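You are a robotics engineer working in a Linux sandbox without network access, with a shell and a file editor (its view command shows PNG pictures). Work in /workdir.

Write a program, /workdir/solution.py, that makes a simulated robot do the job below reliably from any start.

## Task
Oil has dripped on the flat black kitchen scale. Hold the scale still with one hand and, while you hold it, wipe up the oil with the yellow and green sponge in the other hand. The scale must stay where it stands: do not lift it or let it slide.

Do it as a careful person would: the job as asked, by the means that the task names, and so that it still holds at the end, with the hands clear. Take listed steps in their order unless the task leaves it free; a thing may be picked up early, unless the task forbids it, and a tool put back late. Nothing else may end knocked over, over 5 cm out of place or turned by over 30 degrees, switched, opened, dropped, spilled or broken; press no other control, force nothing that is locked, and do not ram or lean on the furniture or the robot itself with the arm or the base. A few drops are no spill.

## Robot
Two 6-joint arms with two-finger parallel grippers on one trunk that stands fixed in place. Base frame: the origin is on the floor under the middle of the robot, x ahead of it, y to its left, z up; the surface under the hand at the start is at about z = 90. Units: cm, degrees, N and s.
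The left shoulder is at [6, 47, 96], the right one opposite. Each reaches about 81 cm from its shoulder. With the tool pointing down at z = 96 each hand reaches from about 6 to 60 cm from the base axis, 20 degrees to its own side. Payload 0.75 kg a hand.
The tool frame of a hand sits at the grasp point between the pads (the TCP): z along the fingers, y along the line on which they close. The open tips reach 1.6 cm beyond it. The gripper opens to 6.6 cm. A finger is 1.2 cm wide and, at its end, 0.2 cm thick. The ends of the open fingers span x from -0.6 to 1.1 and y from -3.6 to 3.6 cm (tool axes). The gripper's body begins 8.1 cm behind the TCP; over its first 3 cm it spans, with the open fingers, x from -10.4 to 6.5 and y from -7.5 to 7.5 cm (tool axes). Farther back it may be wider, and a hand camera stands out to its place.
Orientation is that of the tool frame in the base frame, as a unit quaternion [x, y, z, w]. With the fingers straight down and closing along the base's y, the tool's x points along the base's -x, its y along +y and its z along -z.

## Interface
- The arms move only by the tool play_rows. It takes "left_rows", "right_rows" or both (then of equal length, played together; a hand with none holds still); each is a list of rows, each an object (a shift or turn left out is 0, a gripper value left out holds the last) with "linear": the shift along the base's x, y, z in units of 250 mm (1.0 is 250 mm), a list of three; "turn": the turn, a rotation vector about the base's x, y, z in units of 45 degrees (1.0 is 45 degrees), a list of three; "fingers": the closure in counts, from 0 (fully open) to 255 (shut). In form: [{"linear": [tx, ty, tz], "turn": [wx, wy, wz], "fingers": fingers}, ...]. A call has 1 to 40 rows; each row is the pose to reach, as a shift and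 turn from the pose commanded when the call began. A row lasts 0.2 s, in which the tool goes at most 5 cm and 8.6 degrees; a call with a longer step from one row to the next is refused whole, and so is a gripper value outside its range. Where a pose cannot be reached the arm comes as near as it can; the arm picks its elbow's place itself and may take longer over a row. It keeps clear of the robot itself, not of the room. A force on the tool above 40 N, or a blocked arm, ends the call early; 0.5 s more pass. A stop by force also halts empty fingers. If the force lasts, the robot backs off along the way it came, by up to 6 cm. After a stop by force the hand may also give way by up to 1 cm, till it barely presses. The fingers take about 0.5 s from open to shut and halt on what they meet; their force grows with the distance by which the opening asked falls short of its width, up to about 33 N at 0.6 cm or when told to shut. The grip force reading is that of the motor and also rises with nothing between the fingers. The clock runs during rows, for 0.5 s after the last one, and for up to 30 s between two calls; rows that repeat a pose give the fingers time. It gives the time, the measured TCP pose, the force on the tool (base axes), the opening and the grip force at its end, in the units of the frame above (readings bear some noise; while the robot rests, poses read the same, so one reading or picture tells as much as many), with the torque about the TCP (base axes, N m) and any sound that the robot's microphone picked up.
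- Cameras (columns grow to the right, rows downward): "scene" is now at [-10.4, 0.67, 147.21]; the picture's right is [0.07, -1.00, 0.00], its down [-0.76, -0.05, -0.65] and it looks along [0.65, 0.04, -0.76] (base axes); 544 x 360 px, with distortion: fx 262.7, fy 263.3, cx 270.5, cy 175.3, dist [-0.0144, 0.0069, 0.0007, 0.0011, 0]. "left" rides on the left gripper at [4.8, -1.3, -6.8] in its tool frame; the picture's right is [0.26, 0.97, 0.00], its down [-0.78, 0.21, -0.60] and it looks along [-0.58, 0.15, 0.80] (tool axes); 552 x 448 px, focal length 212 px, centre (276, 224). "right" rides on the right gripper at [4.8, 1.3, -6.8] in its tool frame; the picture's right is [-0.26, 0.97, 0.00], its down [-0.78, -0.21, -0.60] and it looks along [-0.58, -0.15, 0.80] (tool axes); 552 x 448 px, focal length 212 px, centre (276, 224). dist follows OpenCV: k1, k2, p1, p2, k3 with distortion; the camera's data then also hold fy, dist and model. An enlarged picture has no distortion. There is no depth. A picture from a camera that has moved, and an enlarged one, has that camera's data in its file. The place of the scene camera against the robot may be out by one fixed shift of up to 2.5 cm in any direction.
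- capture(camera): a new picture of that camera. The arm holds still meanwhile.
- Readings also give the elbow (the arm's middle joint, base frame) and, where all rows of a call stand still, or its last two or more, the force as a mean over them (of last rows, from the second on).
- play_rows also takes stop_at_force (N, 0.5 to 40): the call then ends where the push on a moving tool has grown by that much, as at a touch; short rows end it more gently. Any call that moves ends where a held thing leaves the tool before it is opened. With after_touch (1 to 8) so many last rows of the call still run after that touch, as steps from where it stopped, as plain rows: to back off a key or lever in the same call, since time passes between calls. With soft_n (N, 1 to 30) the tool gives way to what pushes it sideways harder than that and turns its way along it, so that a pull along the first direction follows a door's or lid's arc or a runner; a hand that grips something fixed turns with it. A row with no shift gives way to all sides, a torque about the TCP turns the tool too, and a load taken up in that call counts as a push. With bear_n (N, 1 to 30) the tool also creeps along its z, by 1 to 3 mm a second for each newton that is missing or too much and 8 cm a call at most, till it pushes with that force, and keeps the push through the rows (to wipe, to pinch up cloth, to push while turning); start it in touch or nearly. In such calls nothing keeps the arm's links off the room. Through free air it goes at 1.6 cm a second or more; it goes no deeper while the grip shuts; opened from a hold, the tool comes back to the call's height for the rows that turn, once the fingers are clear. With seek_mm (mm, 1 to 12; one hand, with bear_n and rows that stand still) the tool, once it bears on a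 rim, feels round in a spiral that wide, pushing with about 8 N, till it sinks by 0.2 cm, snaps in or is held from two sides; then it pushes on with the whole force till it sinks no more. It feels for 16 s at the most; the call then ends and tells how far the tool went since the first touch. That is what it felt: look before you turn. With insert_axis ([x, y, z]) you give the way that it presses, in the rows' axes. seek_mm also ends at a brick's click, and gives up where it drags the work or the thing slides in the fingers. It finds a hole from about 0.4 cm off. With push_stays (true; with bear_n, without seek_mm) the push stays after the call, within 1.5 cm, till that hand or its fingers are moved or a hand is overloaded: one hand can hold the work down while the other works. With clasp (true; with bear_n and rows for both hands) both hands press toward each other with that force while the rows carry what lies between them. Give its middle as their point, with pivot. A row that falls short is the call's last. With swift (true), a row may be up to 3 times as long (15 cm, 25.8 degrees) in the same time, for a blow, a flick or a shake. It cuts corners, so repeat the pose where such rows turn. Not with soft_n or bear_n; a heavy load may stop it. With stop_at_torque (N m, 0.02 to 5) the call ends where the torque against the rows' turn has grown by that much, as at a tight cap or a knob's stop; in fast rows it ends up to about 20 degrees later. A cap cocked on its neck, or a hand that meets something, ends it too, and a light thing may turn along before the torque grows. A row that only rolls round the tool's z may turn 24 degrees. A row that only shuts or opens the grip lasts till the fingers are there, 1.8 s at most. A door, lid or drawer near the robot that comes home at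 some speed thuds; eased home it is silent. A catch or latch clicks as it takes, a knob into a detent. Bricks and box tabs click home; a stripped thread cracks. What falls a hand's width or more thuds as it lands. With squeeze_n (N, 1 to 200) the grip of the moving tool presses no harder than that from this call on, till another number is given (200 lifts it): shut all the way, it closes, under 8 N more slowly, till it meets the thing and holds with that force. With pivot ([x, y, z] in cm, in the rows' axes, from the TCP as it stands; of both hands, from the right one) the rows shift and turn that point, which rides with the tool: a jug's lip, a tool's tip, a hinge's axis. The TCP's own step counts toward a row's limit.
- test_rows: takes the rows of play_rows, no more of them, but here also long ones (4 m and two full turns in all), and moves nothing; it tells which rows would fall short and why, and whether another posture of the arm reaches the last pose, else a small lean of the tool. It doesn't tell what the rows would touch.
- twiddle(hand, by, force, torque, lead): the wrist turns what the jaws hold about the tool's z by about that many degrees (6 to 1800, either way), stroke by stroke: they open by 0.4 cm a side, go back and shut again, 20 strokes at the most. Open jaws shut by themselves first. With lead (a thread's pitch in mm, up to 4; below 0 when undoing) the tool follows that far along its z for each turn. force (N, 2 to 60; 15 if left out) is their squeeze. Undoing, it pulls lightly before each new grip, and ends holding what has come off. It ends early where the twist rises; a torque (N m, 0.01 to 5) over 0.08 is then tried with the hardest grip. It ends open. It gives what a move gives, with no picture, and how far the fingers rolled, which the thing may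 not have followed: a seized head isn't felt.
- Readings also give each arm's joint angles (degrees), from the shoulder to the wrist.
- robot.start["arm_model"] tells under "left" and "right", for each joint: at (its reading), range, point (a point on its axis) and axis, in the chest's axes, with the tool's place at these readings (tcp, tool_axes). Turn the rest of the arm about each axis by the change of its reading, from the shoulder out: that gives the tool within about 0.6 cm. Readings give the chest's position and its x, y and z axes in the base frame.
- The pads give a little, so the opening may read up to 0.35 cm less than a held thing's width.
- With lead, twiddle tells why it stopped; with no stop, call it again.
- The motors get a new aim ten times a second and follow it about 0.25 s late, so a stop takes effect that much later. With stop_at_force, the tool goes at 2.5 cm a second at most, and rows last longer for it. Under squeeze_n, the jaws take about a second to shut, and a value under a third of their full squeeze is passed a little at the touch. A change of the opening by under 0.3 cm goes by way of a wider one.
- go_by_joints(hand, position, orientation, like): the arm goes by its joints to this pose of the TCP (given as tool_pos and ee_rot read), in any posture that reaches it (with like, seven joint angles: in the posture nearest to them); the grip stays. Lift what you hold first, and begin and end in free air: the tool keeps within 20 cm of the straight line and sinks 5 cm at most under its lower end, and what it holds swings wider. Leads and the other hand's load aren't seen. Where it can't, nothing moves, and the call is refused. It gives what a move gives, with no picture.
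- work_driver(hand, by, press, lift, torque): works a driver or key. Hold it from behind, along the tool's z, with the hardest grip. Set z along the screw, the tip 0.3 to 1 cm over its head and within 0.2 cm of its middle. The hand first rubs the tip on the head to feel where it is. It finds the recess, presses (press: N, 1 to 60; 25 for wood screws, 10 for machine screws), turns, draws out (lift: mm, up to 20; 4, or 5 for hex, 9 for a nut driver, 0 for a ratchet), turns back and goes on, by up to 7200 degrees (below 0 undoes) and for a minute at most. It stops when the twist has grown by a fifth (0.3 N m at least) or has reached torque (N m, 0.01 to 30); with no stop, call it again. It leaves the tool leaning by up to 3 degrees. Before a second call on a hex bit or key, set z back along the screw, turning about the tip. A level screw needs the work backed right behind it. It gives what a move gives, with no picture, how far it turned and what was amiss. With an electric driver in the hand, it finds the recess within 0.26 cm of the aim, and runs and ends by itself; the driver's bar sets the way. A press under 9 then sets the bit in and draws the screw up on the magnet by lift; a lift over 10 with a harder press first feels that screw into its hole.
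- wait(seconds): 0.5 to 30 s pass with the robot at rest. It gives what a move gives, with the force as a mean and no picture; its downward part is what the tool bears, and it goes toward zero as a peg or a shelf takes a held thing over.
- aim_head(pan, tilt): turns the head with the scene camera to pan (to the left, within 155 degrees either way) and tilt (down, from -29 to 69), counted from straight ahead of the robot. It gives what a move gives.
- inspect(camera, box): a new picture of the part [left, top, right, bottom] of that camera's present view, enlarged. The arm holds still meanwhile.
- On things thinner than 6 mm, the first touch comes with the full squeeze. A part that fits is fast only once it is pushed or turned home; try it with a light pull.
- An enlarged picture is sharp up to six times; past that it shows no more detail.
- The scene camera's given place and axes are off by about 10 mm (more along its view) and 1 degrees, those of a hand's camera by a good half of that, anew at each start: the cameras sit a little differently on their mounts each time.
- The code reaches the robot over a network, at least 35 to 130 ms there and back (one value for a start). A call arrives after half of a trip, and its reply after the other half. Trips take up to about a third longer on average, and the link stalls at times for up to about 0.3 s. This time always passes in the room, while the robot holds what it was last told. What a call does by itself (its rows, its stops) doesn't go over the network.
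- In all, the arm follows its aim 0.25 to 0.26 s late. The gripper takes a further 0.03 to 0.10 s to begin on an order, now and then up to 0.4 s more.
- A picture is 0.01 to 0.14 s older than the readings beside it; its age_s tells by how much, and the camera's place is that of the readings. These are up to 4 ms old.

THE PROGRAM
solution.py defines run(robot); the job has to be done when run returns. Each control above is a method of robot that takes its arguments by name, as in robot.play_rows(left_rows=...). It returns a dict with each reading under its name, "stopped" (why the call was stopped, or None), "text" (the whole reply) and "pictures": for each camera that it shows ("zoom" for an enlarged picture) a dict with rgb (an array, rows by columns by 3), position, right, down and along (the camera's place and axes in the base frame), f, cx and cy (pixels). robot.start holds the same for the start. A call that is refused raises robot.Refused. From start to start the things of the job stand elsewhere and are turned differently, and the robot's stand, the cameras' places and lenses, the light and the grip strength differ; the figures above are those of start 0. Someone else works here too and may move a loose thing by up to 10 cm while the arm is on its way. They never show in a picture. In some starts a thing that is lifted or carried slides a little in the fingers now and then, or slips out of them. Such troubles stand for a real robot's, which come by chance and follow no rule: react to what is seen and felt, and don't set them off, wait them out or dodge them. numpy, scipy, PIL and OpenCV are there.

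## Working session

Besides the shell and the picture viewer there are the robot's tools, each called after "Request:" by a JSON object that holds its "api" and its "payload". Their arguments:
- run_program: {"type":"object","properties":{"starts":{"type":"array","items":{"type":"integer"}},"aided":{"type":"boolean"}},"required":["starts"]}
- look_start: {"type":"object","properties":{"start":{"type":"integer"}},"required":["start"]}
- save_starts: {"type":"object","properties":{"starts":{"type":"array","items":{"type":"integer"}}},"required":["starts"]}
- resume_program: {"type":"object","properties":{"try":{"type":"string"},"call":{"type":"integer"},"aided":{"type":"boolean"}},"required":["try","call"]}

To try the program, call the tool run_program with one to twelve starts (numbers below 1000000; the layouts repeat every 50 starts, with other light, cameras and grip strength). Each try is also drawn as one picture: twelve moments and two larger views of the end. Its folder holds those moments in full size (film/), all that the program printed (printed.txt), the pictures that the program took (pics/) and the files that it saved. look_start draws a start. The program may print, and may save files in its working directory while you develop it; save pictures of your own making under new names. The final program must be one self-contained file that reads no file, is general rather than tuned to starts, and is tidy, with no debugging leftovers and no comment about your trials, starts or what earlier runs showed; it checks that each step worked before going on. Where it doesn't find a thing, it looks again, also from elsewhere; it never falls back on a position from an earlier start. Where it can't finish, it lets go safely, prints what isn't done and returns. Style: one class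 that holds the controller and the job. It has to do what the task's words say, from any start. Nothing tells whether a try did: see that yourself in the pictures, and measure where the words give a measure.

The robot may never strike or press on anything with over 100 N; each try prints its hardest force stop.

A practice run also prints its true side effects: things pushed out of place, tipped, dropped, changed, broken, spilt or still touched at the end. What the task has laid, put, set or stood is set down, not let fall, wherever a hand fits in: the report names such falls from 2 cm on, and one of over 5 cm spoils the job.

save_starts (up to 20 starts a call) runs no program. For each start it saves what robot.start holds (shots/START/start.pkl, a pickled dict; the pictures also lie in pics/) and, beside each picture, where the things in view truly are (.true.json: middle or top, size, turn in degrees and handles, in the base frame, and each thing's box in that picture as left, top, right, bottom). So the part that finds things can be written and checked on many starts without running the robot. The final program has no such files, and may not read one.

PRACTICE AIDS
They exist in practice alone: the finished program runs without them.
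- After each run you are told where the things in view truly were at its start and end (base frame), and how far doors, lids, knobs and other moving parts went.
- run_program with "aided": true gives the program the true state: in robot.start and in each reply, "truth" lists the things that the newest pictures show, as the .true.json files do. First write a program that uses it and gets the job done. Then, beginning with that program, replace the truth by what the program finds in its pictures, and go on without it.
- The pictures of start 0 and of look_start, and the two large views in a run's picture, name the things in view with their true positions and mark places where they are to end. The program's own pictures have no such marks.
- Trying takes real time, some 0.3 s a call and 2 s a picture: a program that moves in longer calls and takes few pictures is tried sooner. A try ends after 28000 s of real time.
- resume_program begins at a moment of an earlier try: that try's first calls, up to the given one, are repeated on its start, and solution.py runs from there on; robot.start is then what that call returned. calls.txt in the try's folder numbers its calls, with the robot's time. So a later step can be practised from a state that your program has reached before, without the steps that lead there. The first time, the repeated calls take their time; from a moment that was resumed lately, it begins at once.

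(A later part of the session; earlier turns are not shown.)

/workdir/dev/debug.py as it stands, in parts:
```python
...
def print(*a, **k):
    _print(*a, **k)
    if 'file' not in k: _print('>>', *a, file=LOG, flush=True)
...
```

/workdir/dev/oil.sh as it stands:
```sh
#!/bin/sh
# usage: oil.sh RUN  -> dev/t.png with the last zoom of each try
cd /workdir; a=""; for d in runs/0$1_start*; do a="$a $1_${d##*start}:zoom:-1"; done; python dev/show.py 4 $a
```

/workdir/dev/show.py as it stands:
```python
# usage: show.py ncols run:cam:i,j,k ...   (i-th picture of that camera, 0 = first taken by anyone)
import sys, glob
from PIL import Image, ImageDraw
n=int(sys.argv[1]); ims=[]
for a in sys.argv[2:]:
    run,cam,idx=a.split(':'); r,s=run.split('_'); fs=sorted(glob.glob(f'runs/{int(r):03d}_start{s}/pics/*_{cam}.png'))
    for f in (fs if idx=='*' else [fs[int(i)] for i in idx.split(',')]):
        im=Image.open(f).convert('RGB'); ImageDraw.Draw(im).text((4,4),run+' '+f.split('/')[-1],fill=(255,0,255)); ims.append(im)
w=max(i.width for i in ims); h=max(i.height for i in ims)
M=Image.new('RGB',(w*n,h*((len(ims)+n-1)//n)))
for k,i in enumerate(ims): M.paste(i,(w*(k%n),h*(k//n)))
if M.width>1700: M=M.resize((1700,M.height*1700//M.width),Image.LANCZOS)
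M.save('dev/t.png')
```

View /workdir/dev/t.png

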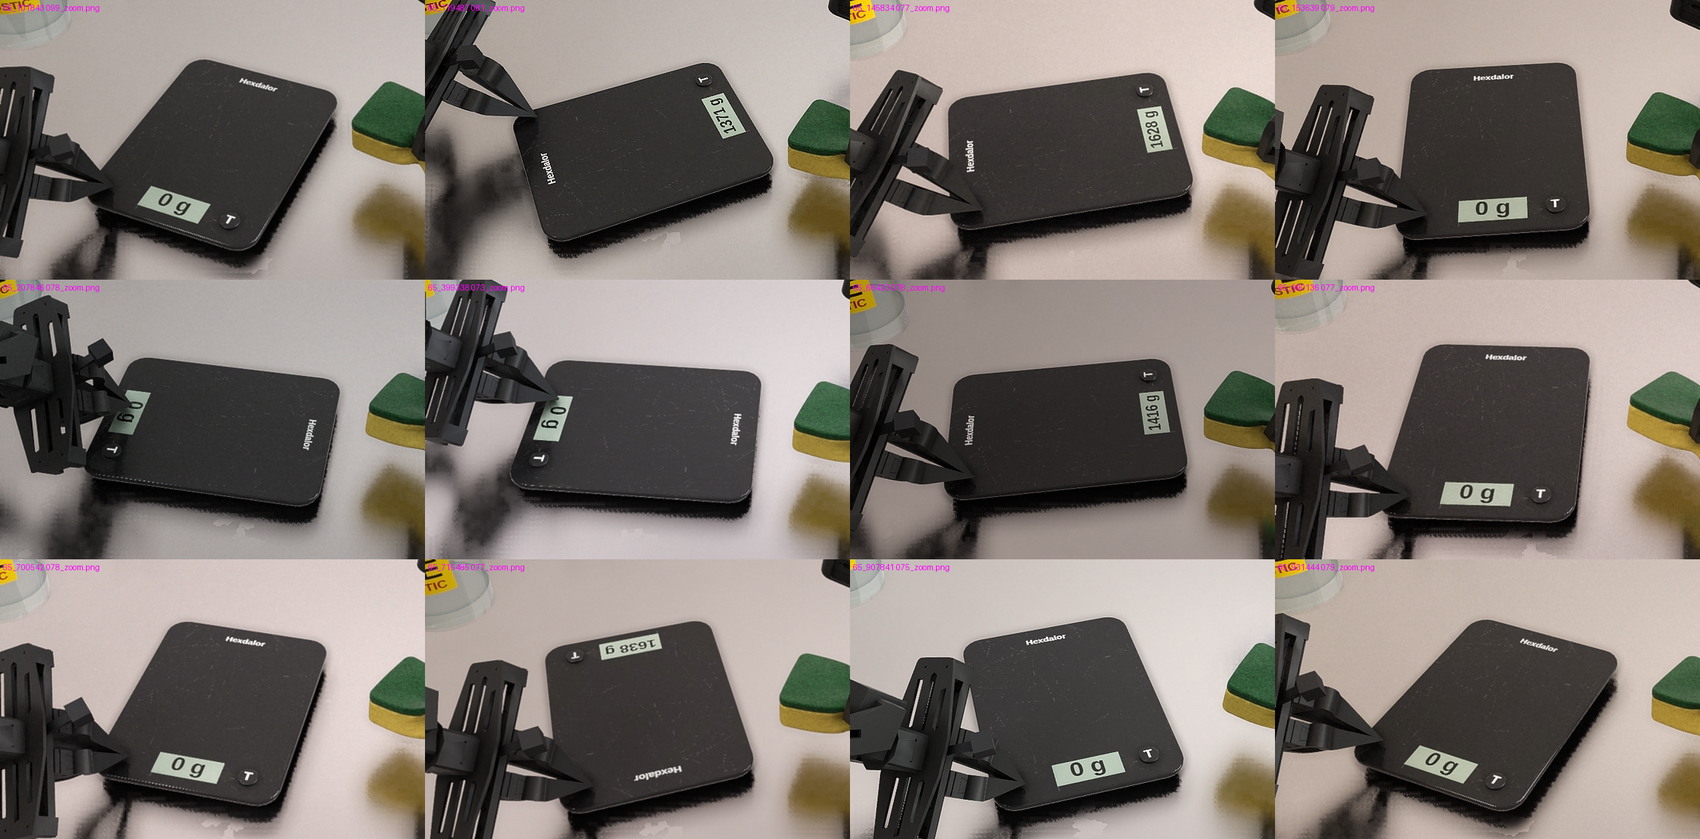

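Request:
{"api": "run_program", "payload": {"starts": [370797,960198,106357,950540,964395,654949,86200,367201,81302,917003,223154,479455]}}

```text
start 370797: the program ran to its end; ended at 111 s after 81 calls; force stops 0; side effects: none; picture: runs/066_start370797/film.png
truly, at the start (base frame, cm): sponge middle [47.8, -27.7, 91.6]; kitchen scale middle [42.3, 3.6, 90.9], turned -180.0 degrees; kitchen scale tare button middle [36.8, 12.2, 91.9], slid to -0.0 (shut 0.0, open 0.2); cordless stick blender middle [67.5, -38.5, 108.5], turned -90.0 degrees; jug of lye solution middle [64.0, 30.0, 97.2], turned 110.0 degrees
truly, at the end (base frame, cm): sponge middle [46.5, -28.9, 91.6]; kitchen scale middle [42.3, 3.6, 90.9], turned 180.0 degrees; kitchen scale tare button middle [36.8, 12.2, 91.9], slid to -0.0 (shut 0.0, open 0.2); splash goggles middle [56.6, 49.1, 91.9], turned -87.0 degrees; cordless stick blender middle [67.5, -38.5, 108.5], turned -90.0 degrees; jug of lye solution middle [64.0, 30.0, 97.2], turned 110.0 degrees; saucepan of soap batter middle [68.5, -31.4, 96.3], turned -90.0 degrees
truly, parts that move: kitchen scale tare button slides from 0 (shut) to 2 (open) mm: -0 at the start, -0 to -0 on the way, -0 at the end; induction plate heat dial turns from 210 (shut) to 0 (open) degrees: 210 at the start, 210 to 210 on the way, 210 at the end
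Done: wiping up the oil.
Done: putting the sponge back.
Done: taking the hands away.

start 960198: the program ran to its end; ended at 118 s after 81 calls; force stops 0; side effects: none; picture: runs/066_start960198/film.png
truly, at the start (base frame, cm): sponge middle [29.1, -22.9, 91.6]; kitchen scale middle [44.4, 6.0, 90.9], turned -11.0 degrees; kitchen scale tare button middle [48.1, -3.5, 91.9], slid to -0.0 (shut 0.0, open 0.2); cordless stick blender middle [67.5, -38.5, 108.5], turned -90.0 degrees; jug of lye solution middle [64.0, 30.0, 97.2], turned 110.0 degrees
truly, at the end (base frame, cm): sponge middle [28.9, -22.9, 91.6]; kitchen scale middle [44.5, 5.9, 90.9], turned -12.0 degrees; splash goggles middle [56.6, 49.1, 91.9], turned -87.0 degrees; jug of lye solution middle [64.0, 30.0, 97.2], turned 110.0 degrees; cordless stick blender middle [67.5, -38.5, 108.5], turned -90.0 degrees; saucepan of soap batter middle [68.5, -31.4, 96.3], turned -90.0 degrees
truly, parts that move: kitchen scale tare button slides from 0 (shut) to 2 (open) mm: -0 at the start, -0 to -0 on the way, -0 at the end
Done: wiping up the oil.
Done: putting the sponge back.
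Done: taking the hands away.

start 106357: the program ran to its end; ended at 111 s after 83 calls; force stops 0; side effects: none; picture: runs/066_start106357/film.png
truly, at the start (base frame, cm): sponge middle [41.4, -10.7, 91.6]; kitchen scale middle [42.8, 7.0, 90.9], turned 168.0 degrees; kitchen scale tare button middle [39.3, 16.6, 91.9], slid to -0.0 (shut 0.0, open 0.2); jug of lye solution middle [64.0, 30.0, 97.2], turned 110.0 degrees; probe thermometer middle [58.0, -92.1, 90.9], turned -90.0 degrees; splash goggles middle [56.6, 49.1, 91.9], turned -87.0 degrees
truly, at the end (base frame, cm): sponge middle [41.8, -10.8, 91.6]; kitchen scale middle [42.8, 7.0, 90.9], turned 167.0 degrees; kitchen scale tare button middle [39.4, 16.6, 91.9], slid to -0.0 (shut 0.0, open 0.2); splash goggles middle [56.6, 49.1, 91.9], turned -87.0 degrees; jug of lye solution middle [64.0, 30.0, 97.2], turned 110.0 degrees; cordless stick blender middle [67.5, -38.5, 108.5], turned -90.0 degrees; saucepan of soap batter middle [68.5, -31.5, 96.3], turned -90.0 degrees
truly, parts that move: kitchen scale tare button slides from 0 (shut) to 2 (open) mm: -0 at the start, -0 to -0 on the way, -0 at the end; induction plate heat dial turns from 210 (shut) to 0 (open) degrees: 210 at the start, 210 to 210 on the way, 210 at the end
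Done: wiping up the oil.
Done: putting the sponge back.
Done: taking the hands away.

start 950540: the program ran to its end; ended at 230 s after 170 calls; force stops 0; side effects: none; picture: runs/066_start950540/film.png
truly, at the start (base frame, cm): sponge middle [44.6, -8.1, 91.6]; kitchen scale middle [44.4, 25.0, 90.9], turned 54.0 degrees; jug of lye solution middle [64.0, 50.0, 97.2], turned 110.0 degrees; splash goggles middle [56.6, 69.1, 91.9], turned -87.0 degrees
truly, at the end (base frame, cm): sponge middle [44.5, -8.3, 91.6]; kitchen scale middle [44.4, 25.0, 90.9], turned 54.0 degrees; kitchen scale tare button middle [54.6, 24.4, 91.9], slid to -0.0 (shut 0.0, open 0.2); jug of lye solution middle [64.0, 50.0, 97.2], turned 110.0 degrees; cordless stick blender middle [67.5, -18.5, 108.5], turned -90.0 degrees
truly, parts that move: kitchen scale tare button slides from 0 (shut) to 2 (open) mm: -0 at the start, -0 to -0 on the way, -0 at the end; induction plate heat dial turns from 210 (shut) to 0 (open) degrees: 210 at the start, 210 to 210 on the way, 210 at the end
Done: wiping up the oil.
Done: putting the sponge back.
Done: taking the hands away.

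start 964395: the program ran to its end; ended at 146 s after 102 calls; force stops 0; side effects: none; picture: runs/066_start964395/film.png
truly, at the start (base frame, cm): sponge middle [51.6, -15.7, 91.6]; kitchen scale middle [48.3, 4.1, 90.9], turned 100.0 degrees; kitchen scale tare button middle [55.8, 11.0, 91.9], slid to -0.0 (shut 0.0, open 0.2); probe thermometer middle [63.0, -92.1, 90.9], turned -90.0 degrees
truly, at the end (base frame, cm): sponge middle [49.5, -16.2, 91.6]; kitchen scale middle [48.4, 4.0, 90.9], turned 100.0 degrees; splash goggles middle [61.6, 49.1, 91.9], turned -87.0 degrees; kitchen scale tare button middle [55.8, 11.0, 91.9], slid to -0.0 (shut 0.0, open 0.2); jug of lye solution middle [69.0, 30.0, 97.2], turned 110.0 degrees; cordless stick blender middle [72.5, -38.5, 108.5], turned -90.0 degrees
truly, parts that move: kitchen scale tare button slides from 0 (shut) to 2 (open) mm: -0 at the start, -0 to -0 on the way, -0 at the end
Done: wiping up the oil.
Done: putting the sponge back.
Done: taking the hands away.

start 654949: the program ran to its end; ended at 110 s after 82 calls; force stops 0; side effects: none; picture: runs/066_start654949/film.png
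truly, at the start (base frame, cm): sponge middle [33.7, -32.5, 91.6]; kitchen scale middle [42.7, 1.7, 90.9], turned -12.0 degrees; kitchen scale tare button middle [46.3, -7.9, 91.9], slid to -0.0 (shut 0.0, open 0.2); cordless stick blender middle [67.5, -43.5, 108.5], turned -90.0 degrees; saucepan of soap batter middle [68.5, -36.5, 96.3], turned -90.0 degrees; jug of lye solution middle [64.0, 25.0, 97.2], turned 110.0 degrees
truly, at the end (base frame, cm): sponge middle [33.7, -33.1, 91.6]; kitchen scale middle [42.7, 1.6, 90.9], turned -12.0 degrees; splash goggles middle [56.6, 44.1, 91.9], turned -87.0 degrees; cordless stick blender middle [67.5, -43.5, 108.5], turned -90.0 degrees; jug of lye solution middle [64.0, 25.0, 97.2], turned 110.0 degrees; kitchen scale tare button middle [46.3, -7.9, 91.9], slid to -0.0 (shut 0.0, open 0.2); lid middle [68.0, 49.0, 113.3], turned -70.0 degrees; saucepan of soap batter middle [68.5, -36.5, 96.3], turned -90.0 degrees; bottle of olive oil middle [68.0, 49.0, 101.9], turned -70.0 degrees
truly, parts that move: kitchen scale tare button slides from 0 (shut) to 2 (open) mm: -0 at the start, -0 to -0 on the way, -0 at the end
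Done: wiping up the oil.
Done: putting the sponge back.
Done: taking the hands away.

start 86200: the program ran to its end; ended at 142 s after 100 calls; force stops 0; side effects: none; picture: runs/066_start86200/film.png
truly, at the start (base frame, cm): sponge middle [47.0, -7.9, 91.6]; kitchen scale middle [43.0, 10.0, 90.9], turned -90.0 degrees; kitchen scale tare button middle [34.4, 4.5, 91.9], slid to -0.0 (shut 0.0, open 0.2); jug of lye solution middle [64.0, 35.0, 97.2], turned 110.0 degrees; probe thermometer middle [58.0, -87.1, 90.9], turned -90.0 degrees; splash goggles middle [56.6, 54.1, 91.9], turned -87.0 degrees; spatula with a wooden handle middle [73.5, -68.5, 90.6], turned -178.0 degrees
truly, at the end (base frame, cm): sponge middle [44.4, -7.2, 91.6]; kitchen scale middle [43.2, 9.9, 90.9], turned -90.0 degrees; kitchen scale tare button middle [34.6, 4.4, 91.9], slid to -0.0 (shut 0.0, open 0.2); splash goggles middle [56.6, 54.1, 91.9], turned -87.0 degrees; jug of lye solution middle [64.0, 35.0, 97.2], turned 110.0 degrees; cordless stick blender middle [67.5, -33.5, 108.5], turned -90.0 degrees
truly, parts that move: kitchen scale tare button slides from 0 (shut) to 2 (open) mm: -0 at the start, -0 to -0 on the way, -0 at the end
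Done: wiping up the oil.
Done: putting the sponge back.
Done: taking the hands away.

start 367201: the program ran to its end; ended at 112 s after 82 calls; force stops 0; side effects: none; picture: runs/066_start367201/film.png
truly, at the start (base frame, cm): sponge middle [42.6, -6.5, 91.6]; kitchen scale middle [43.0, 10.0, 90.9], turned -90.0 degrees; kitchen scale tare button middle [34.4, 4.5, 91.9], slid to -0.0 (shut 0.0, open 0.2); jug of lye solution middle [64.0, 35.0, 97.2], turned 110.0 degrees
truly, at the end (base frame, cm): sponge middle [43.3, -7.1, 91.6]; kitchen scale middle [43.1, 9.9, 90.9], turned -90.0 degrees; kitchen scale tare button middle [34.5, 4.4, 91.9], slid to -0.0 (shut 0.0, open 0.2); splash goggles middle [56.6, 54.1, 91.9], turned -87.0 degrees; jug of lye solution middle [64.0, 35.0, 97.2], turned 110.0 degrees; cordless stick blender middle [67.5, -33.5, 108.5], turned -90.0 degrees
truly, parts that move: kitchen scale tare button slides from 0 (shut) to 2 (open) mm: -0 at the start, -0 to -0 on the way, -0 at the end
Done: wiping up the oil.
Done: putting the sponge back.
Done: taking the hands away.

start 81302: the program ran to its end; ended at 114 s after 85 calls; force stops 0; side effects: none; picture: runs/066_start81302/film.png
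truly, at the start (base frame, cm): sponge middle [46.9, -18.8, 91.6]; kitchen scale middle [42.0, 3.3, 90.9], turned -40.0 degrees; kitchen scale tare button middle [40.7, -6.8, 91.9], slid to -0.0 (shut 0.0, open 0.2); cordless stick blender middle [67.5, -38.5, 108.5], turned -90.0 degrees; jug of lye solution middle [64.0, 30.0, 97.2], turned 110.0 degrees
truly, at the end (base frame, cm): sponge middle [45.4, -19.2, 91.6]; kitchen scale middle [42.0, 3.4, 90.9], turned -40.0 degrees; splash goggles middle [56.6, 49.1, 91.9], turned -87.0 degrees; jug of lye solution middle [64.0, 30.0, 97.2], turned 110.0 degrees; cordless stick blender middle [67.5, -38.5, 108.5], turned -90.0 degrees; kitchen scale tare button middle [40.7, -6.8, 91.9], slid to -0.0 (shut 0.0, open 0.2); saucepan of soap batter middle [68.5, -31.5, 96.3], turned -90.0 degrees; lid middle [68.0, 54.0, 113.3], turned -70.0 degrees
truly, parts that move: kitchen scale tare button slides from 0 (shut) to 2 (open) mm: -0 at the start, -0 to -0 on the way, -0 at the end
Done: wiping up the oil.
Done: putting the sponge back.
Done: taking the hands away.

start 917003: the program ran to its end; ended at 114 s after 81 calls; force stops 0; side effects: none; picture: runs/066_start917003/film.png
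truly, at the start (base frame, cm): sponge middle [30.5, -15.8, 91.6]; kitchen scale middle [43.0, 0.0, 90.9], turned -90.0 degrees; kitchen scale tare button middle [34.4, -5.5, 91.9], slid to -0.0 (shut 0.0, open 0.2); jug of lye solution middle [64.0, 25.0, 97.2], turned 110.0 degrees; cordless stick blender middle [67.5, -43.5, 108.5], turned -90.0 degrees
truly, at the end (base frame, cm): sponge middle [30.4, -15.7, 91.6]; kitchen scale middle [43.1, -0.1, 90.9], turned -90.0 degrees; splash goggles middle [56.6, 44.1, 91.9], turned -87.0 degrees; cordless stick blender middle [67.5, -43.5, 108.5], turned -90.0 degrees; jug of lye solution middle [64.0, 25.0, 97.2], turned 110.0 degrees; kitchen scale tare button middle [34.5, -5.6, 91.9], slid to -0.0 (shut 0.0, open 0.2); lid middle [68.0, 49.0, 113.3], turned -70.0 degrees; saucepan of soap batter middle [68.5, -36.5, 96.3], turned -90.0 degrees; bottle of olive oil middle [68.0, 49.0, 101.9], turned -70.0 degrees
truly, parts that move: kitchen scale tare button slides from 0 (shut) to 2 (open) mm: -0 at the start, -0 to -0 on the way, -0 at the end
Done: wiping up the oil.
Done: putting the sponge back.
Done: taking the hands away.

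start 223154: the program ran to its end; ended at 113 s after 80 calls; force stops 0; side effects: none; picture: runs/066_start223154/film.png
truly, at the start (base frame, cm): sponge middle [34.5, -13.1, 91.6]; kitchen scale middle [43.6, 4.4, 90.9], turned -85.0 degrees; kitchen scale tare button middle [35.5, -1.9, 91.9], slid to -0.0 (shut 0.0, open 0.2); jug of lye solution middle [64.0, 30.0, 97.2], turned 110.0 degrees
truly, at the end (base frame, cm): sponge middle [34.2, -13.2, 91.6]; kitchen scale middle [43.7, 4.3, 90.9], turned -85.0 degrees; splash goggles middle [56.6, 49.1, 91.9], turned -87.0 degrees; jug of lye solution middle [64.0, 30.0, 97.2], turned 110.0 degrees; cordless stick blender middle [67.5, -38.5, 108.5], turned -90.0 degrees; kitchen scale tare button middle [35.6, -2.0, 91.9], slid to -0.0 (shut 0.0, open 0.2)
truly, parts that move: kitchen scale tare button slides from 0 (shut) to 2 (open) mm: -0 at the start, -0 to -0 on the way, -0 at the end
Done: wiping up the oil.
Done: putting the sponge back.
Done: taking the hands away.

start 479455: the program ran to its end; ended at 145 s after 100 calls; force stops 0; side effects: none; picture: runs/066_start479455/film.png
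truly, at the start (base frame, cm): sponge middle [44.9, -11.5, 91.6]; kitchen scale middle [41.3, 9.6, 90.9], turned -107.0 degrees; kitchen scale tare button middle [31.5, 6.9, 91.9], slid to -0.0 (shut 0.0, open 0.2); jug of lye solution middle [64.0, 35.0, 97.2], turned 110.0 degrees
truly, at the end (base frame, cm): sponge middle [43.9, -11.8, 91.6]; kitchen scale middle [41.4, 9.5, 90.9], turned -108.0 degrees; kitchen scale tare button middle [31.6, 6.8, 91.9], slid to -0.0 (shut 0.0, open 0.2); splash goggles middle [56.6, 54.1, 91.9], turned -87.0 degrees; jug of lye solution middle [64.0, 35.0, 97.2], turned 110.0 degrees; cordless stick blender middle [67.5, -33.5, 108.5], turned -90.0 degrees
truly, parts that move: kitchen scale tare button slides from 0 (shut) to 2 (open) mm: -0 at the start, -0 to -0 on the way, -0 at the end
Done: wiping up the oil.
Done: putting the sponge back.
Done: taking the hands away.
```

```bash
cd /workdir && dev/oil.sh 66
```

```text
(no output)
```

View /workdir/dev/t.png

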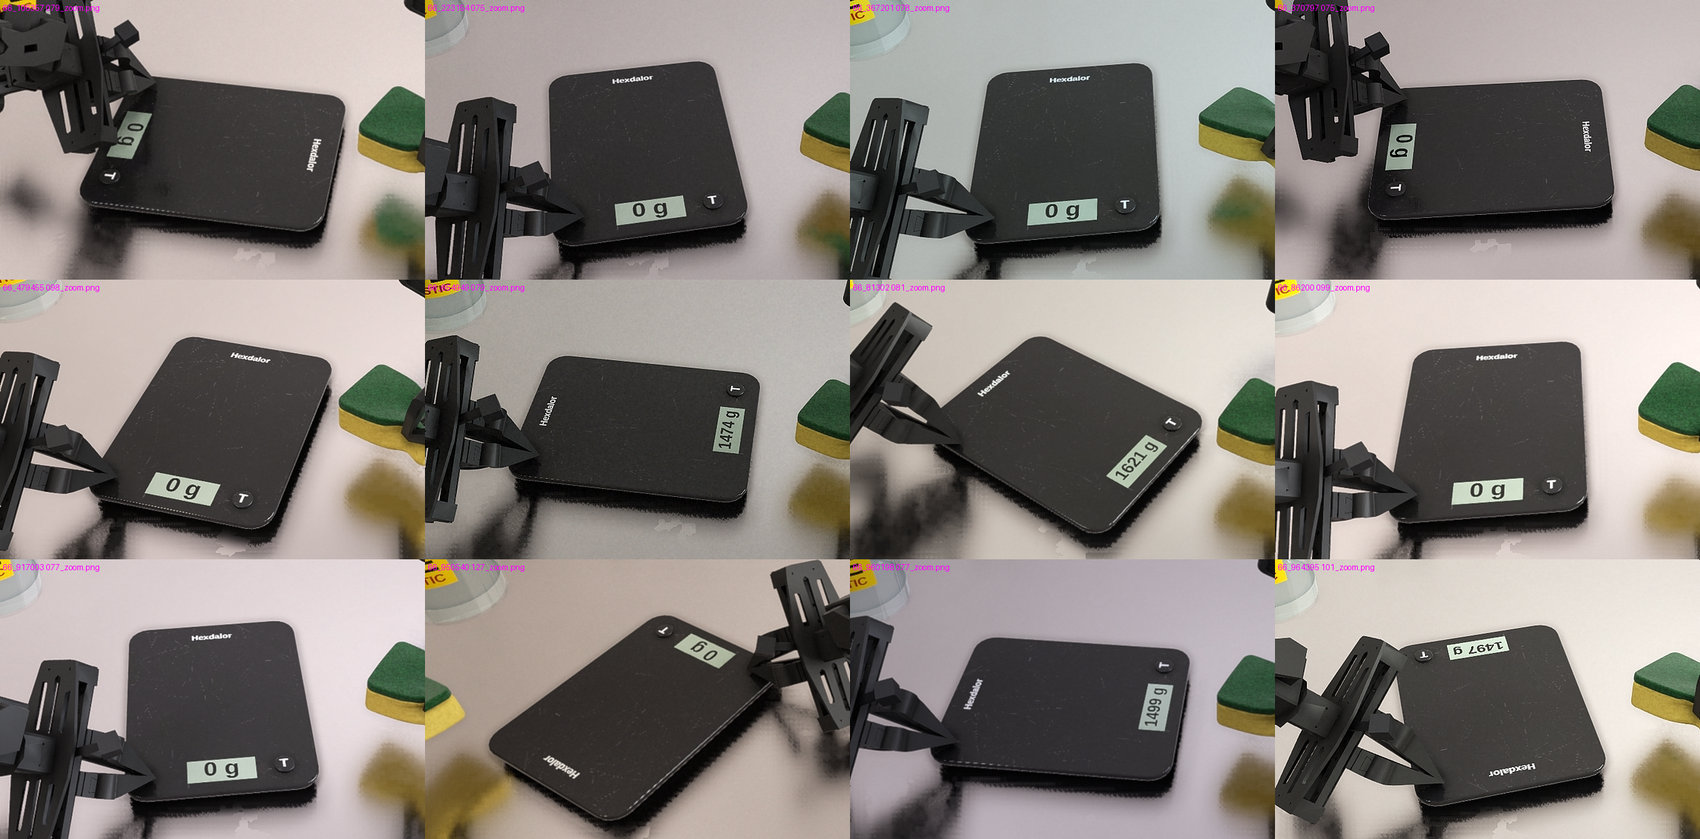

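Request:
{"api": "run_program", "payload": {"starts": [691706,241308,890859,197960,940361,510412,922913,301114,173815,957866,940867,312818]}}

```text
start 691706: the program ran to its end; ended at 110 s after 78 calls; force stops 0; side effects: none; picture: runs/067_start691706/film.png
truly, at the start (base frame, cm): sponge middle [33.4, -15.6, 91.6]; kitchen scale middle [41.6, 4.5, 90.9], turned -17.0 degrees; kitchen scale tare button middle [44.4, -5.3, 91.9], slid to -0.0 (shut 0.0, open 0.2); jug of lye solution middle [64.0, 30.0, 97.2], turned 110.0 degrees
truly, at the end (base frame, cm): sponge middle [33.8, -16.8, 91.6]; kitchen scale middle [41.6, 4.4, 90.9], turned -17.0 degrees; splash goggles middle [56.6, 49.1, 91.9], turned -87.0 degrees; jug of lye solution middle [64.0, 30.0, 97.2], turned 110.0 degrees; cordless stick blender middle [67.5, -38.5, 108.5], turned -90.0 degrees; kitchen scale tare button middle [44.4, -5.4, 91.9], slid to -0.0 (shut 0.0, open 0.2); saucepan of soap batter middle [68.5, -31.4, 96.3], turned -90.0 degrees
truly, parts that move: kitchen scale tare button slides from 0 (shut) to 2 (open) mm: -0 at the start, -0 to -0 on the way, -0 at the end
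Done: wiping up the oil.
Done: putting the sponge back.
Done: taking the hands away.

start 241308: the program ran to its end; ended at 111 s after 79 calls; force stops 0; side effects: none; picture: runs/067_start241308/film.png
truly, at the start (base frame, cm): sponge middle [37.6, -24.1, 91.6]; kitchen scale middle [44.5, 0.1, 90.9], turned -121.0 degrees; kitchen scale tare button middle [34.3, -0.2, 91.9], slid to -0.0 (shut 0.0, open 0.2); jug of lye solution middle [64.0, 25.0, 97.2], turned 110.0 degrees; cordless stick blender middle [67.5, -43.5, 108.5], turned -90.0 degrees
truly, at the end (base frame, cm): sponge middle [37.0, -24.1, 91.6]; kitchen scale middle [44.5, 0.0, 90.9], turned -121.0 degrees; splash goggles middle [56.6, 44.1, 91.9], turned -87.0 degrees; kitchen scale tare button middle [34.3, -0.2, 91.9], slid to -0.0 (shut 0.0, open 0.2); cordless stick blender middle [67.5, -43.5, 108.5], turned -90.0 degrees; jug of lye solution middle [64.0, 25.0, 97.2], turned 110.0 degrees; lid middle [68.0, 49.0, 113.3], turned -70.0 degrees; saucepan of soap batter middle [68.5, -36.4, 96.3], turned -90.0 degrees; bottle of olive oil middle [68.0, 49.0, 101.9], turned -70.0 degrees
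truly, parts that move: kitchen scale tare button slides from 0 (shut) to 2 (open) mm: -0 at the start, -0 to -0 on the way, -0 at the end
Done: wiping up the oil.
Done: putting the sponge back.
Done: taking the hands away.

start 890859: the program ran to its end; ended at 120 s after 86 calls; force stops 0; side effects: none; picture: runs/067_start890859/film.png
truly, at the start (base frame, cm): sponge middle [29.0, -17.4, 91.6]; kitchen scale middle [43.0, 5.0, 90.9], turned -90.0 degrees; kitchen scale tare button middle [34.4, -0.5, 91.9], slid to -0.0 (shut 0.0, open 0.2); jug of lye solution middle [64.0, 30.0, 97.2], turned 110.0 degrees
truly, at the end (base frame, cm): sponge middle [29.3, -17.1, 91.6]; kitchen scale middle [43.1, 4.9, 90.9], turned -90.0 degrees; splash goggles middle [56.6, 49.1, 91.9], turned -87.0 degrees; jug of lye solution middle [64.0, 30.0, 97.2], turned 110.0 degrees; cordless stick blender middle [67.5, -38.5, 108.5], turned -90.0 degrees; kitchen scale tare button middle [34.5, -0.6, 91.9], slid to -0.0 (shut 0.0, open 0.2); lid middle [68.0, 54.0, 113.3], turned -70.0 degrees; saucepan of soap batter middle [68.5, -31.4, 96.3], turned -90.0 degrees
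truly, parts that move: kitchen scale tare button slides from 0 (shut) to 2 (open) mm: -0 at the start, -0 to -0 on the way, -0 at the end
Done: wiping up the oil.
Done: putting the sponge back.
Done: taking the hands away.

start 197960: the program ran to its end; ended at 114 s after 82 calls; force stops 0; side effects: none; picture: runs/067_start197960/film.png
truly, at the start (base frame, cm): sponge middle [39.8, -15.8, 91.6]; kitchen scale middle [48.0, 5.0, 90.9], turned -90.0 degrees; kitchen scale tare button middle [39.4, -0.5, 91.9], slid to -0.0 (shut 0.0, open 0.2)
truly, at the end (base frame, cm): sponge middle [39.5, -15.7, 91.6]; kitchen scale middle [48.1, 4.9, 90.9], turned -90.0 degrees; kitchen scale tare button middle [39.5, -0.6, 91.9], slid to -0.0 (shut 0.0, open 0.2); splash goggles middle [61.6, 49.1, 91.9], turned -87.0 degrees; jug of lye solution middle [69.0, 30.0, 97.2], turned 110.0 degrees; cordless stick blender middle [72.5, -38.5, 108.5], turned -90.0 degrees
truly, parts that move: kitchen scale tare button slides from 0 (shut) to 2 (open) mm: -0 at the start, -0 to -0 on the way, -0 at the end
Done: wiping up the oil.
Done: putting the sponge back.
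Done: taking the hands away.

start 940361: the program ran to its end; ended at 121 s after 83 calls; force stops 0; side effects: none; picture: runs/067_start940361/film.png
truly, at the start (base frame, cm): sponge middle [33.8, -22.9, 91.6]; kitchen scale middle [42.0, 11.1, 90.9], turned -6.0 degrees; kitchen scale tare button middle [46.5, 1.9, 91.9], slid to -0.0 (shut 0.0, open 0.2)
truly, at the end (base frame, cm): sponge middle [34.4, -22.6, 91.6]; kitchen scale middle [42.1, 11.0, 90.9], turned -6.0 degrees; splash goggles middle [56.6, 54.1, 91.9], turned -87.0 degrees; jug of lye solution middle [64.0, 35.0, 97.2], turned 110.0 degrees; cordless stick blender middle [67.5, -33.5, 108.5], turned -90.0 degrees; kitchen scale tare button middle [46.6, 1.9, 91.9], slid to -0.0 (shut 0.0, open 0.2)
truly, parts that move: kitchen scale tare button slides from 0 (shut) to 2 (open) mm: -0 at the start, -0 to -0 on the way, -0 at the end
Done: wiping up the oil.
Done: putting the sponge back.
Done: taking the hands away.

start 510412: the program ran to its end; ended at 108 s after 79 calls; force stops 0; side effects: none; picture: runs/067_start510412/film.png
truly, at the start (base frame, cm): sponge middle [38.5, -13.3, 91.6]; kitchen scale middle [43.8, 5.3, 90.9], turned 86.0 degrees; kitchen scale tare button middle [52.7, 10.2, 91.9], slid to -0.0 (shut 0.0, open 0.2); jug of lye solution middle [64.0, 30.0, 97.2], turned 110.0 degrees
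truly, at the end (base frame, cm): sponge middle [38.4, -13.7, 91.6]; kitchen scale middle [43.9, 5.3, 90.9], turned 86.0 degrees; splash goggles middle [56.6, 49.1, 91.9], turned -87.0 degrees; kitchen scale tare button middle [52.8, 10.2, 91.9], slid to -0.0 (shut 0.0, open 0.2); cordless stick blender middle [67.5, -38.5, 108.5], turned -90.0 degrees; jug of lye solution middle [64.0, 30.0, 97.2], turned 110.0 degrees; saucepan of soap batter middle [68.5, -31.5, 96.3], turned -90.0 degrees
truly, parts that move: kitchen scale tare button slides from 0 (shut) to 2 (open) mm: -0 at the start, -0 to -0 on the way, -0 at the end
Done: wiping up the oil.
Done: putting the sponge back.
Done: taking the hands away.

start 922913: the program ran to its end; ended at 115 s after 81 calls; force stops 0; side effects: none; picture: runs/067_start922913/film.png
truly, at the start (base frame, cm): sponge middle [46.7, -8.6, 91.6]; kitchen scale middle [43.9, 10.1, 90.9], turned 2.0 degrees; probe thermometer middle [58.0, -87.1, 90.9], turned -90.0 degrees; spatula with a wooden handle middle [73.5, -68.5, 90.6], turned -178.0 degrees
truly, at the end (base frame, cm): sponge middle [44.9, -9.3, 91.6]; kitchen scale middle [44.0, 10.0, 90.9], turned 2.0 degrees; jug of lye solution middle [64.0, 35.0, 97.2], turned 110.0 degrees; splash goggles middle [56.6, 54.1, 91.9], turned -87.0 degrees; cordless stick blender middle [67.5, -33.5, 108.5], turned -90.0 degrees; kitchen scale tare button middle [49.8, 1.6, 91.9], slid to -0.0 (shut 0.0, open 0.2); saucepan of soap batter middle [68.5, -26.5, 96.3], turned -90.0 degrees
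truly, parts that move: kitchen scale tare button slides from 0 (shut) to 2 (open) mm: -0 at the start, -0 to -0 on the way, -0 at the end
Done: wiping up the oil.
Done: putting the sponge back.
Done: taking the hands away.

start 301114: the program ran to its end; ended at 108 s after 81 calls; force stops 0; side effects: none; picture: runs/067_start301114/film.png
truly, at the start (base frame, cm): sponge middle [29.5, -15.4, 91.6]; kitchen scale middle [44.2, 8.9, 90.9], turned -72.0 degrees; kitchen scale tare button middle [37.7, 1.0, 91.9], slid to -0.0 (shut 0.0, open 0.2); jug of lye solution middle [64.0, 35.0, 97.2], turned 110.0 degrees
truly, at the end (base frame, cm): sponge middle [30.0, -15.8, 91.6]; kitchen scale middle [44.3, 8.8, 90.9], turned -72.0 degrees; kitchen scale tare button middle [37.8, 0.9, 91.9], slid to -0.0 (shut 0.0, open 0.2); splash goggles middle [56.6, 54.1, 91.9], turned -87.0 degrees; jug of lye solution middle [64.0, 35.0, 97.2], turned 110.0 degrees; cordless stick blender middle [67.5, -33.5, 108.5], turned -90.0 degrees
truly, parts that move: kitchen scale tare button slides from 0 (shut) to 2 (open) mm: -0 at the start, -0 to -0 on the way, -0 at the end; blender's run key slides from 0 (shut) to 2 (open) mm: -0 at the start, -0 to -0 on the way, -0 at the end
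Done: wiping up the oil.
Done: putting the sponge back.
Done: taking the hands away.

start 173815: the program ran to its end; ended at 114 s after 78 calls; force stops 0; side effects: none; picture: runs/067_start173815/film.png
truly, at the start (base frame, cm): sponge middle [46.9, -13.2, 91.6]; kitchen scale middle [44.6, 4.1, 90.9], turned -85.0 degrees; kitchen scale tare button middle [36.5, -2.2, 91.9], slid to -0.0 (shut 0.0, open 0.2); cordless stick blender middle [67.5, -38.5, 108.5], turned -90.0 degrees; jug of lye solution middle [64.0, 30.0, 97.2], turned 110.0 degrees; saucepan of soap batter middle [68.5, -31.4, 96.3], turned -90.0 degrees
truly, at the end (base frame, cm): sponge middle [45.4, -13.5, 91.6]; kitchen scale middle [44.7, 4.0, 90.9], turned -85.0 degrees; splash goggles middle [56.6, 49.1, 91.9], turned -87.0 degrees; jug of lye solution middle [64.0, 30.0, 97.2], turned 110.0 degrees; cordless stick blender middle [67.5, -38.5, 108.5], turned -90.0 degrees; kitchen scale tare button middle [36.6, -2.3, 91.9], slid to -0.0 (shut 0.0, open 0.2); saucepan of soap batter middle [68.5, -31.4, 96.3], turned -90.0 degrees
truly, parts that move: kitchen scale tare button slides from 0 (shut) to 2 (open) mm: -0 at the start, -0 to -0 on the way, -0 at the end
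Done: wiping up the oil.
Done: putting the sponge back.
Done: taking the hands away.

start 957866: the program ran to its end; ended at 132 s after 89 calls; force stops 0; side effects: none; picture: runs/067_start957866/film.png
truly, at the start (base frame, cm): sponge middle [45.8, -24.6, 91.6]; kitchen scale middle [43.1, -1.0, 90.9], turned -150.0 degrees; kitchen scale tare button middle [34.0, 3.7, 91.9], slid to -0.0 (shut 0.0, open 0.2); cordless stick blender middle [67.5, -43.5, 108.5], turned -90.0 degrees; jug of lye solution middle [64.0, 25.0, 97.2], turned 110.0 degrees; saucepan of soap batter middle [68.5, -36.4, 96.3], turned -90.0 degrees
truly, at the end (base frame, cm): sponge middle [44.9, -24.9, 91.6]; kitchen scale middle [43.1, -1.1, 90.9], turned -150.0 degrees; splash goggles middle [56.6, 44.1, 91.9], turned -87.0 degrees; kitchen scale tare button middle [34.1, 3.7, 91.9], slid to -0.0 (shut 0.0, open 0.2); cordless stick blender middle [67.5, -43.5, 108.5], turned -90.0 degrees; jug of lye solution middle [64.0, 25.0, 97.2], turned 110.0 degrees; lid middle [68.0, 49.0, 113.3], turned -70.0 degrees; bottle of olive oil middle [68.0, 49.0, 101.9], turned -70.0 degrees; saucepan of soap batter middle [68.5, -36.4, 96.3], turned -90.0 degrees
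truly, parts that move: kitchen scale tare button slides from 0 (shut) to 2 (open) mm: -0 at the start, -0 to -0 on the way, -0 at the end; induction plate heat dial turns from 210 (shut) to 0 (open) degrees: 210 at the start, 210 to 210 on the way, 210 at the end
Done: wiping up the oil.
Done: putting the sponge back.
Done: taking the hands away.

start 940867: the program ran to its end; ended at 115 s after 83 calls; force stops 0; side effects: none; picture: runs/067_start940867/film.png
truly, at the start (base frame, cm): sponge middle [39.9, -27.4, 91.6]; kitchen scale middle [44.2, 5.0, 90.9], turned 65.0 degrees; kitchen scale tare button middle [54.3, 6.4, 91.9], slid to -0.0 (shut 0.0, open 0.2); cordless stick blender middle [67.5, -38.5, 108.5], turned -90.0 degrees; saucepan of soap batter middle [68.5, -31.4, 96.3], turned -90.0 degrees; jug of lye solution middle [64.0, 30.0, 97.2], turned 110.0 degrees
truly, at the end (base frame, cm): sponge middle [40.2, -27.3, 91.6]; kitchen scale middle [44.3, 4.9, 90.9], turned 65.0 degrees; splash goggles middle [56.6, 49.1, 91.9], turned -87.0 degrees; jug of lye solution middle [64.0, 30.0, 97.2], turned 110.0 degrees; cordless stick blender middle [67.5, -38.5, 108.5], turned -90.0 degrees; kitchen scale tare button middle [54.4, 6.4, 91.9], slid to -0.0 (shut 0.0, open 0.2); saucepan of soap batter middle [68.5, -31.4, 96.3], turned -90.0 degrees
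truly, parts that move: kitchen scale tare button slides from 0 (shut) to 2 (open) mm: -0 at the start, -0 to -0 on the way, -0 at the end
Done: wiping up the oil.
Done: putting the sponge back.
Done: taking the hands away.

start 312818: the program ran to its end; ended at 116 s after 83 calls; force stops 0; side effects: none; picture: runs/067_start312818/film.png
truly, at the start (base frame, cm): sponge middle [30.8, -23.0, 91.6]; kitchen scale middle [42.9, 1.3, 90.9], turned -9.0 degrees; kitchen scale tare button middle [47.1, -8.0, 91.9], slid to -0.0 (shut 0.0, open 0.2); cordless stick blender middle [67.5, -43.5, 108.5], turned -90.0 degrees; jug of lye solution middle [64.0, 25.0, 97.2], turned 110.0 degrees; saucepan of soap batter middle [68.5, -36.4, 96.3], turned -90.0 degrees
truly, at the end (base frame, cm): sponge middle [31.8, -23.4, 91.6]; kitchen scale middle [43.0, 1.2, 90.9], turned -9.0 degrees; splash goggles middle [56.6, 44.1, 91.9], turned -87.0 degrees; cordless stick blender middle [67.5, -43.5, 108.5], turned -90.0 degrees; jug of lye solution middle [64.0, 25.0, 97.2], turned 110.0 degrees; kitchen scale tare button middle [47.1, -8.1, 91.9], slid to -0.0 (shut 0.0, open 0.2); lid middle [68.0, 49.0, 113.3], turned -70.0 degrees; bottle of olive oil middle [68.0, 49.0, 101.9], turned -70.0 degrees; saucepan of soap batter middle [68.5, -36.4, 96.3], turned -90.0 degrees
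truly, parts that move: kitchen scale tare button slides from 0 (shut) to 2 (open) mm: -0 at the start, -0 to -0 on the way, -0 at the end
Done: wiping up the oil.
Done: putting the sponge back.
Done: taking the hands away.
```

Request:
{"api": "run_program", "payload": {"starts": [615119,164625]}}

```text
start 615119: the program ran to its end; ended at 118 s after 80 calls; force stops 0; side effects: none; picture: runs/068_start615119/film.png
truly, at the start (base frame, cm): sponge middle [27.7, -19.4, 91.6]; kitchen scale middle [41.9, 4.0, 90.9], turned 104.0 degrees; kitchen scale tare button middle [48.9, 11.4, 91.9], slid to -0.0 (shut 0.0, open 0.2); cordless stick blender middle [67.5, -38.5, 108.5], turned -90.0 degrees; jug of lye solution middle [64.0, 30.0, 97.2], turned 110.0 degrees; saucepan of soap batter middle [68.5, -31.4, 96.3], turned -90.0 degrees
truly, at the end (base frame, cm): sponge middle [28.3, -18.6, 91.6]; kitchen scale middle [42.0, 3.9, 90.9], turned 104.0 degrees; kitchen scale tare button middle [48.9, 11.4, 91.9], slid to -0.0 (shut 0.0, open 0.2); splash goggles middle [56.6, 49.1, 91.9], turned -87.0 degrees; jug of lye solution middle [64.0, 30.0, 97.2], turned 110.0 degrees; cordless stick blender middle [67.5, -38.5, 108.5], turned -90.0 degrees; saucepan of soap batter middle [68.5, -31.4, 96.3], turned -90.0 degrees
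truly, parts that move: kitchen scale tare button slides from 0 (shut) to 2 (open) mm: -0 at the start, -0 to -0 on the way, -0 at the end
Done: wiping up the oil.
Done: putting the sponge back.
Done: taking the hands away.

start 164625: the program ran to its end; ended at 114 s after 80 calls; force stops 0; side effects: none; picture: runs/068_start164625/film.png
truly, at the start (base frame, cm): sponge middle [45.8, -23.9, 91.6]; kitchen scale middle [44.4, 5.6, 90.9], turned -104.0 degrees; kitchen scale tare button middle [34.7, 2.3, 91.9], slid to -0.0 (shut 0.0, open 0.2); cordless stick blender middle [67.5, -38.5, 108.5], turned -90.0 degrees; jug of lye solution middle [64.0, 30.0, 97.2], turned 110.0 degrees; saucepan of soap batter middle [68.5, -31.4, 96.3], turned -90.0 degrees
truly, at the end (base frame, cm): sponge middle [44.2, -23.7, 91.6]; kitchen scale middle [44.5, 5.5, 90.9], turned -104.0 degrees; kitchen scale tare button middle [34.8, 2.2, 91.9], slid to -0.0 (shut 0.0, open 0.2); splash goggles middle [56.6, 49.1, 91.9], turned -87.0 degrees; cordless stick blender middle [67.5, -38.5, 108.5], turned -90.0 degrees; jug of lye solution middle [64.0, 30.0, 97.2], turned 110.0 degrees; saucepan of soap batter middle [68.5, -31.4, 96.3], turned -90.0 degrees
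truly, parts that move: kitchen scale tare button slides from 0 (shut) to 2 (open) mm: -0 at the start, -0 to -0 on the way, -0 at the end
Done: wiping up the oil.
Done: putting the sponge back.
Done: taking the hands away.
```

```bash
cd /workdir && a=""; for d in runs/067_start* runs/068_start*; do b=$(basename $d); a="$a ${b:1:2}_${d##*start}:zoom:-1"; done; python dev/show.py 4 $a; cp dev/t.png dev/t1.png
python - <<'E'
import glob,os
for d in sorted(glob.glob('/workdir/runs/06[4-8]_*')):
    fs=[os.path.basename(f)[4:-4] for f in sorted(glob.glob(d+'/pics/*.png'))][3:]
    s=''.join(f[0] for f in fs)
    if s!='lrszszllsrrrrrrzzzrrrr': print(os.path.basename(d),s)
E
grep -l Setback runs/06[4-8]_*/printed.txt; md5sum solution.py runs/064_start84123/solution.py runs/068_start164625/solution.py
```

```text
064_start100030 llrszszllsrrrrrrzzzrrrr
064_start123674 lrszszllsrrsrrrrrrzzzrrrr
064_start159227 lrrszszllsrrrrrrzzzrrrr
064_start836381 lrrrszszllsrrrrrrzzzrrrr
064_start84123 lrrszszllsrrrrrrzzzrrrr
065_start101843 lrszszllsrrsrrrrrrzzzrrrr
065_start399338 lrszszllsrrrrrrzzzrrrrr
066_start106357 lrszszlllsrrrrrrzzzrrrr
066_start479455 lrszszllsrrsrrrrrrzzzrrrr
066_start86200 lrszszllsrrsrrrrrrzzzrrrr
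066_start950540 lllrszsrrrrrrrrrrsllllllszrrzzzllllsrsrrrrrrrrrr
066_start964395 lrszszllsrrsrrrrrrzzzrrrr
067_start940361 llrszszllsrrrrrrzzzrrrr
067_start940867 llrszszllsrrrrrrzzzrrrr
067_start957866 lrszszllsrrrrrrzzzzrrrr
cd8ff94861587ac871537e13451b98c8  solution.py
cd8ff94861587ac871537e13451b98c8  runs/064_start84123/solution.py
cd8ff94861587ac871537e13451b98c8  runs/068_start164625/solution.py
```

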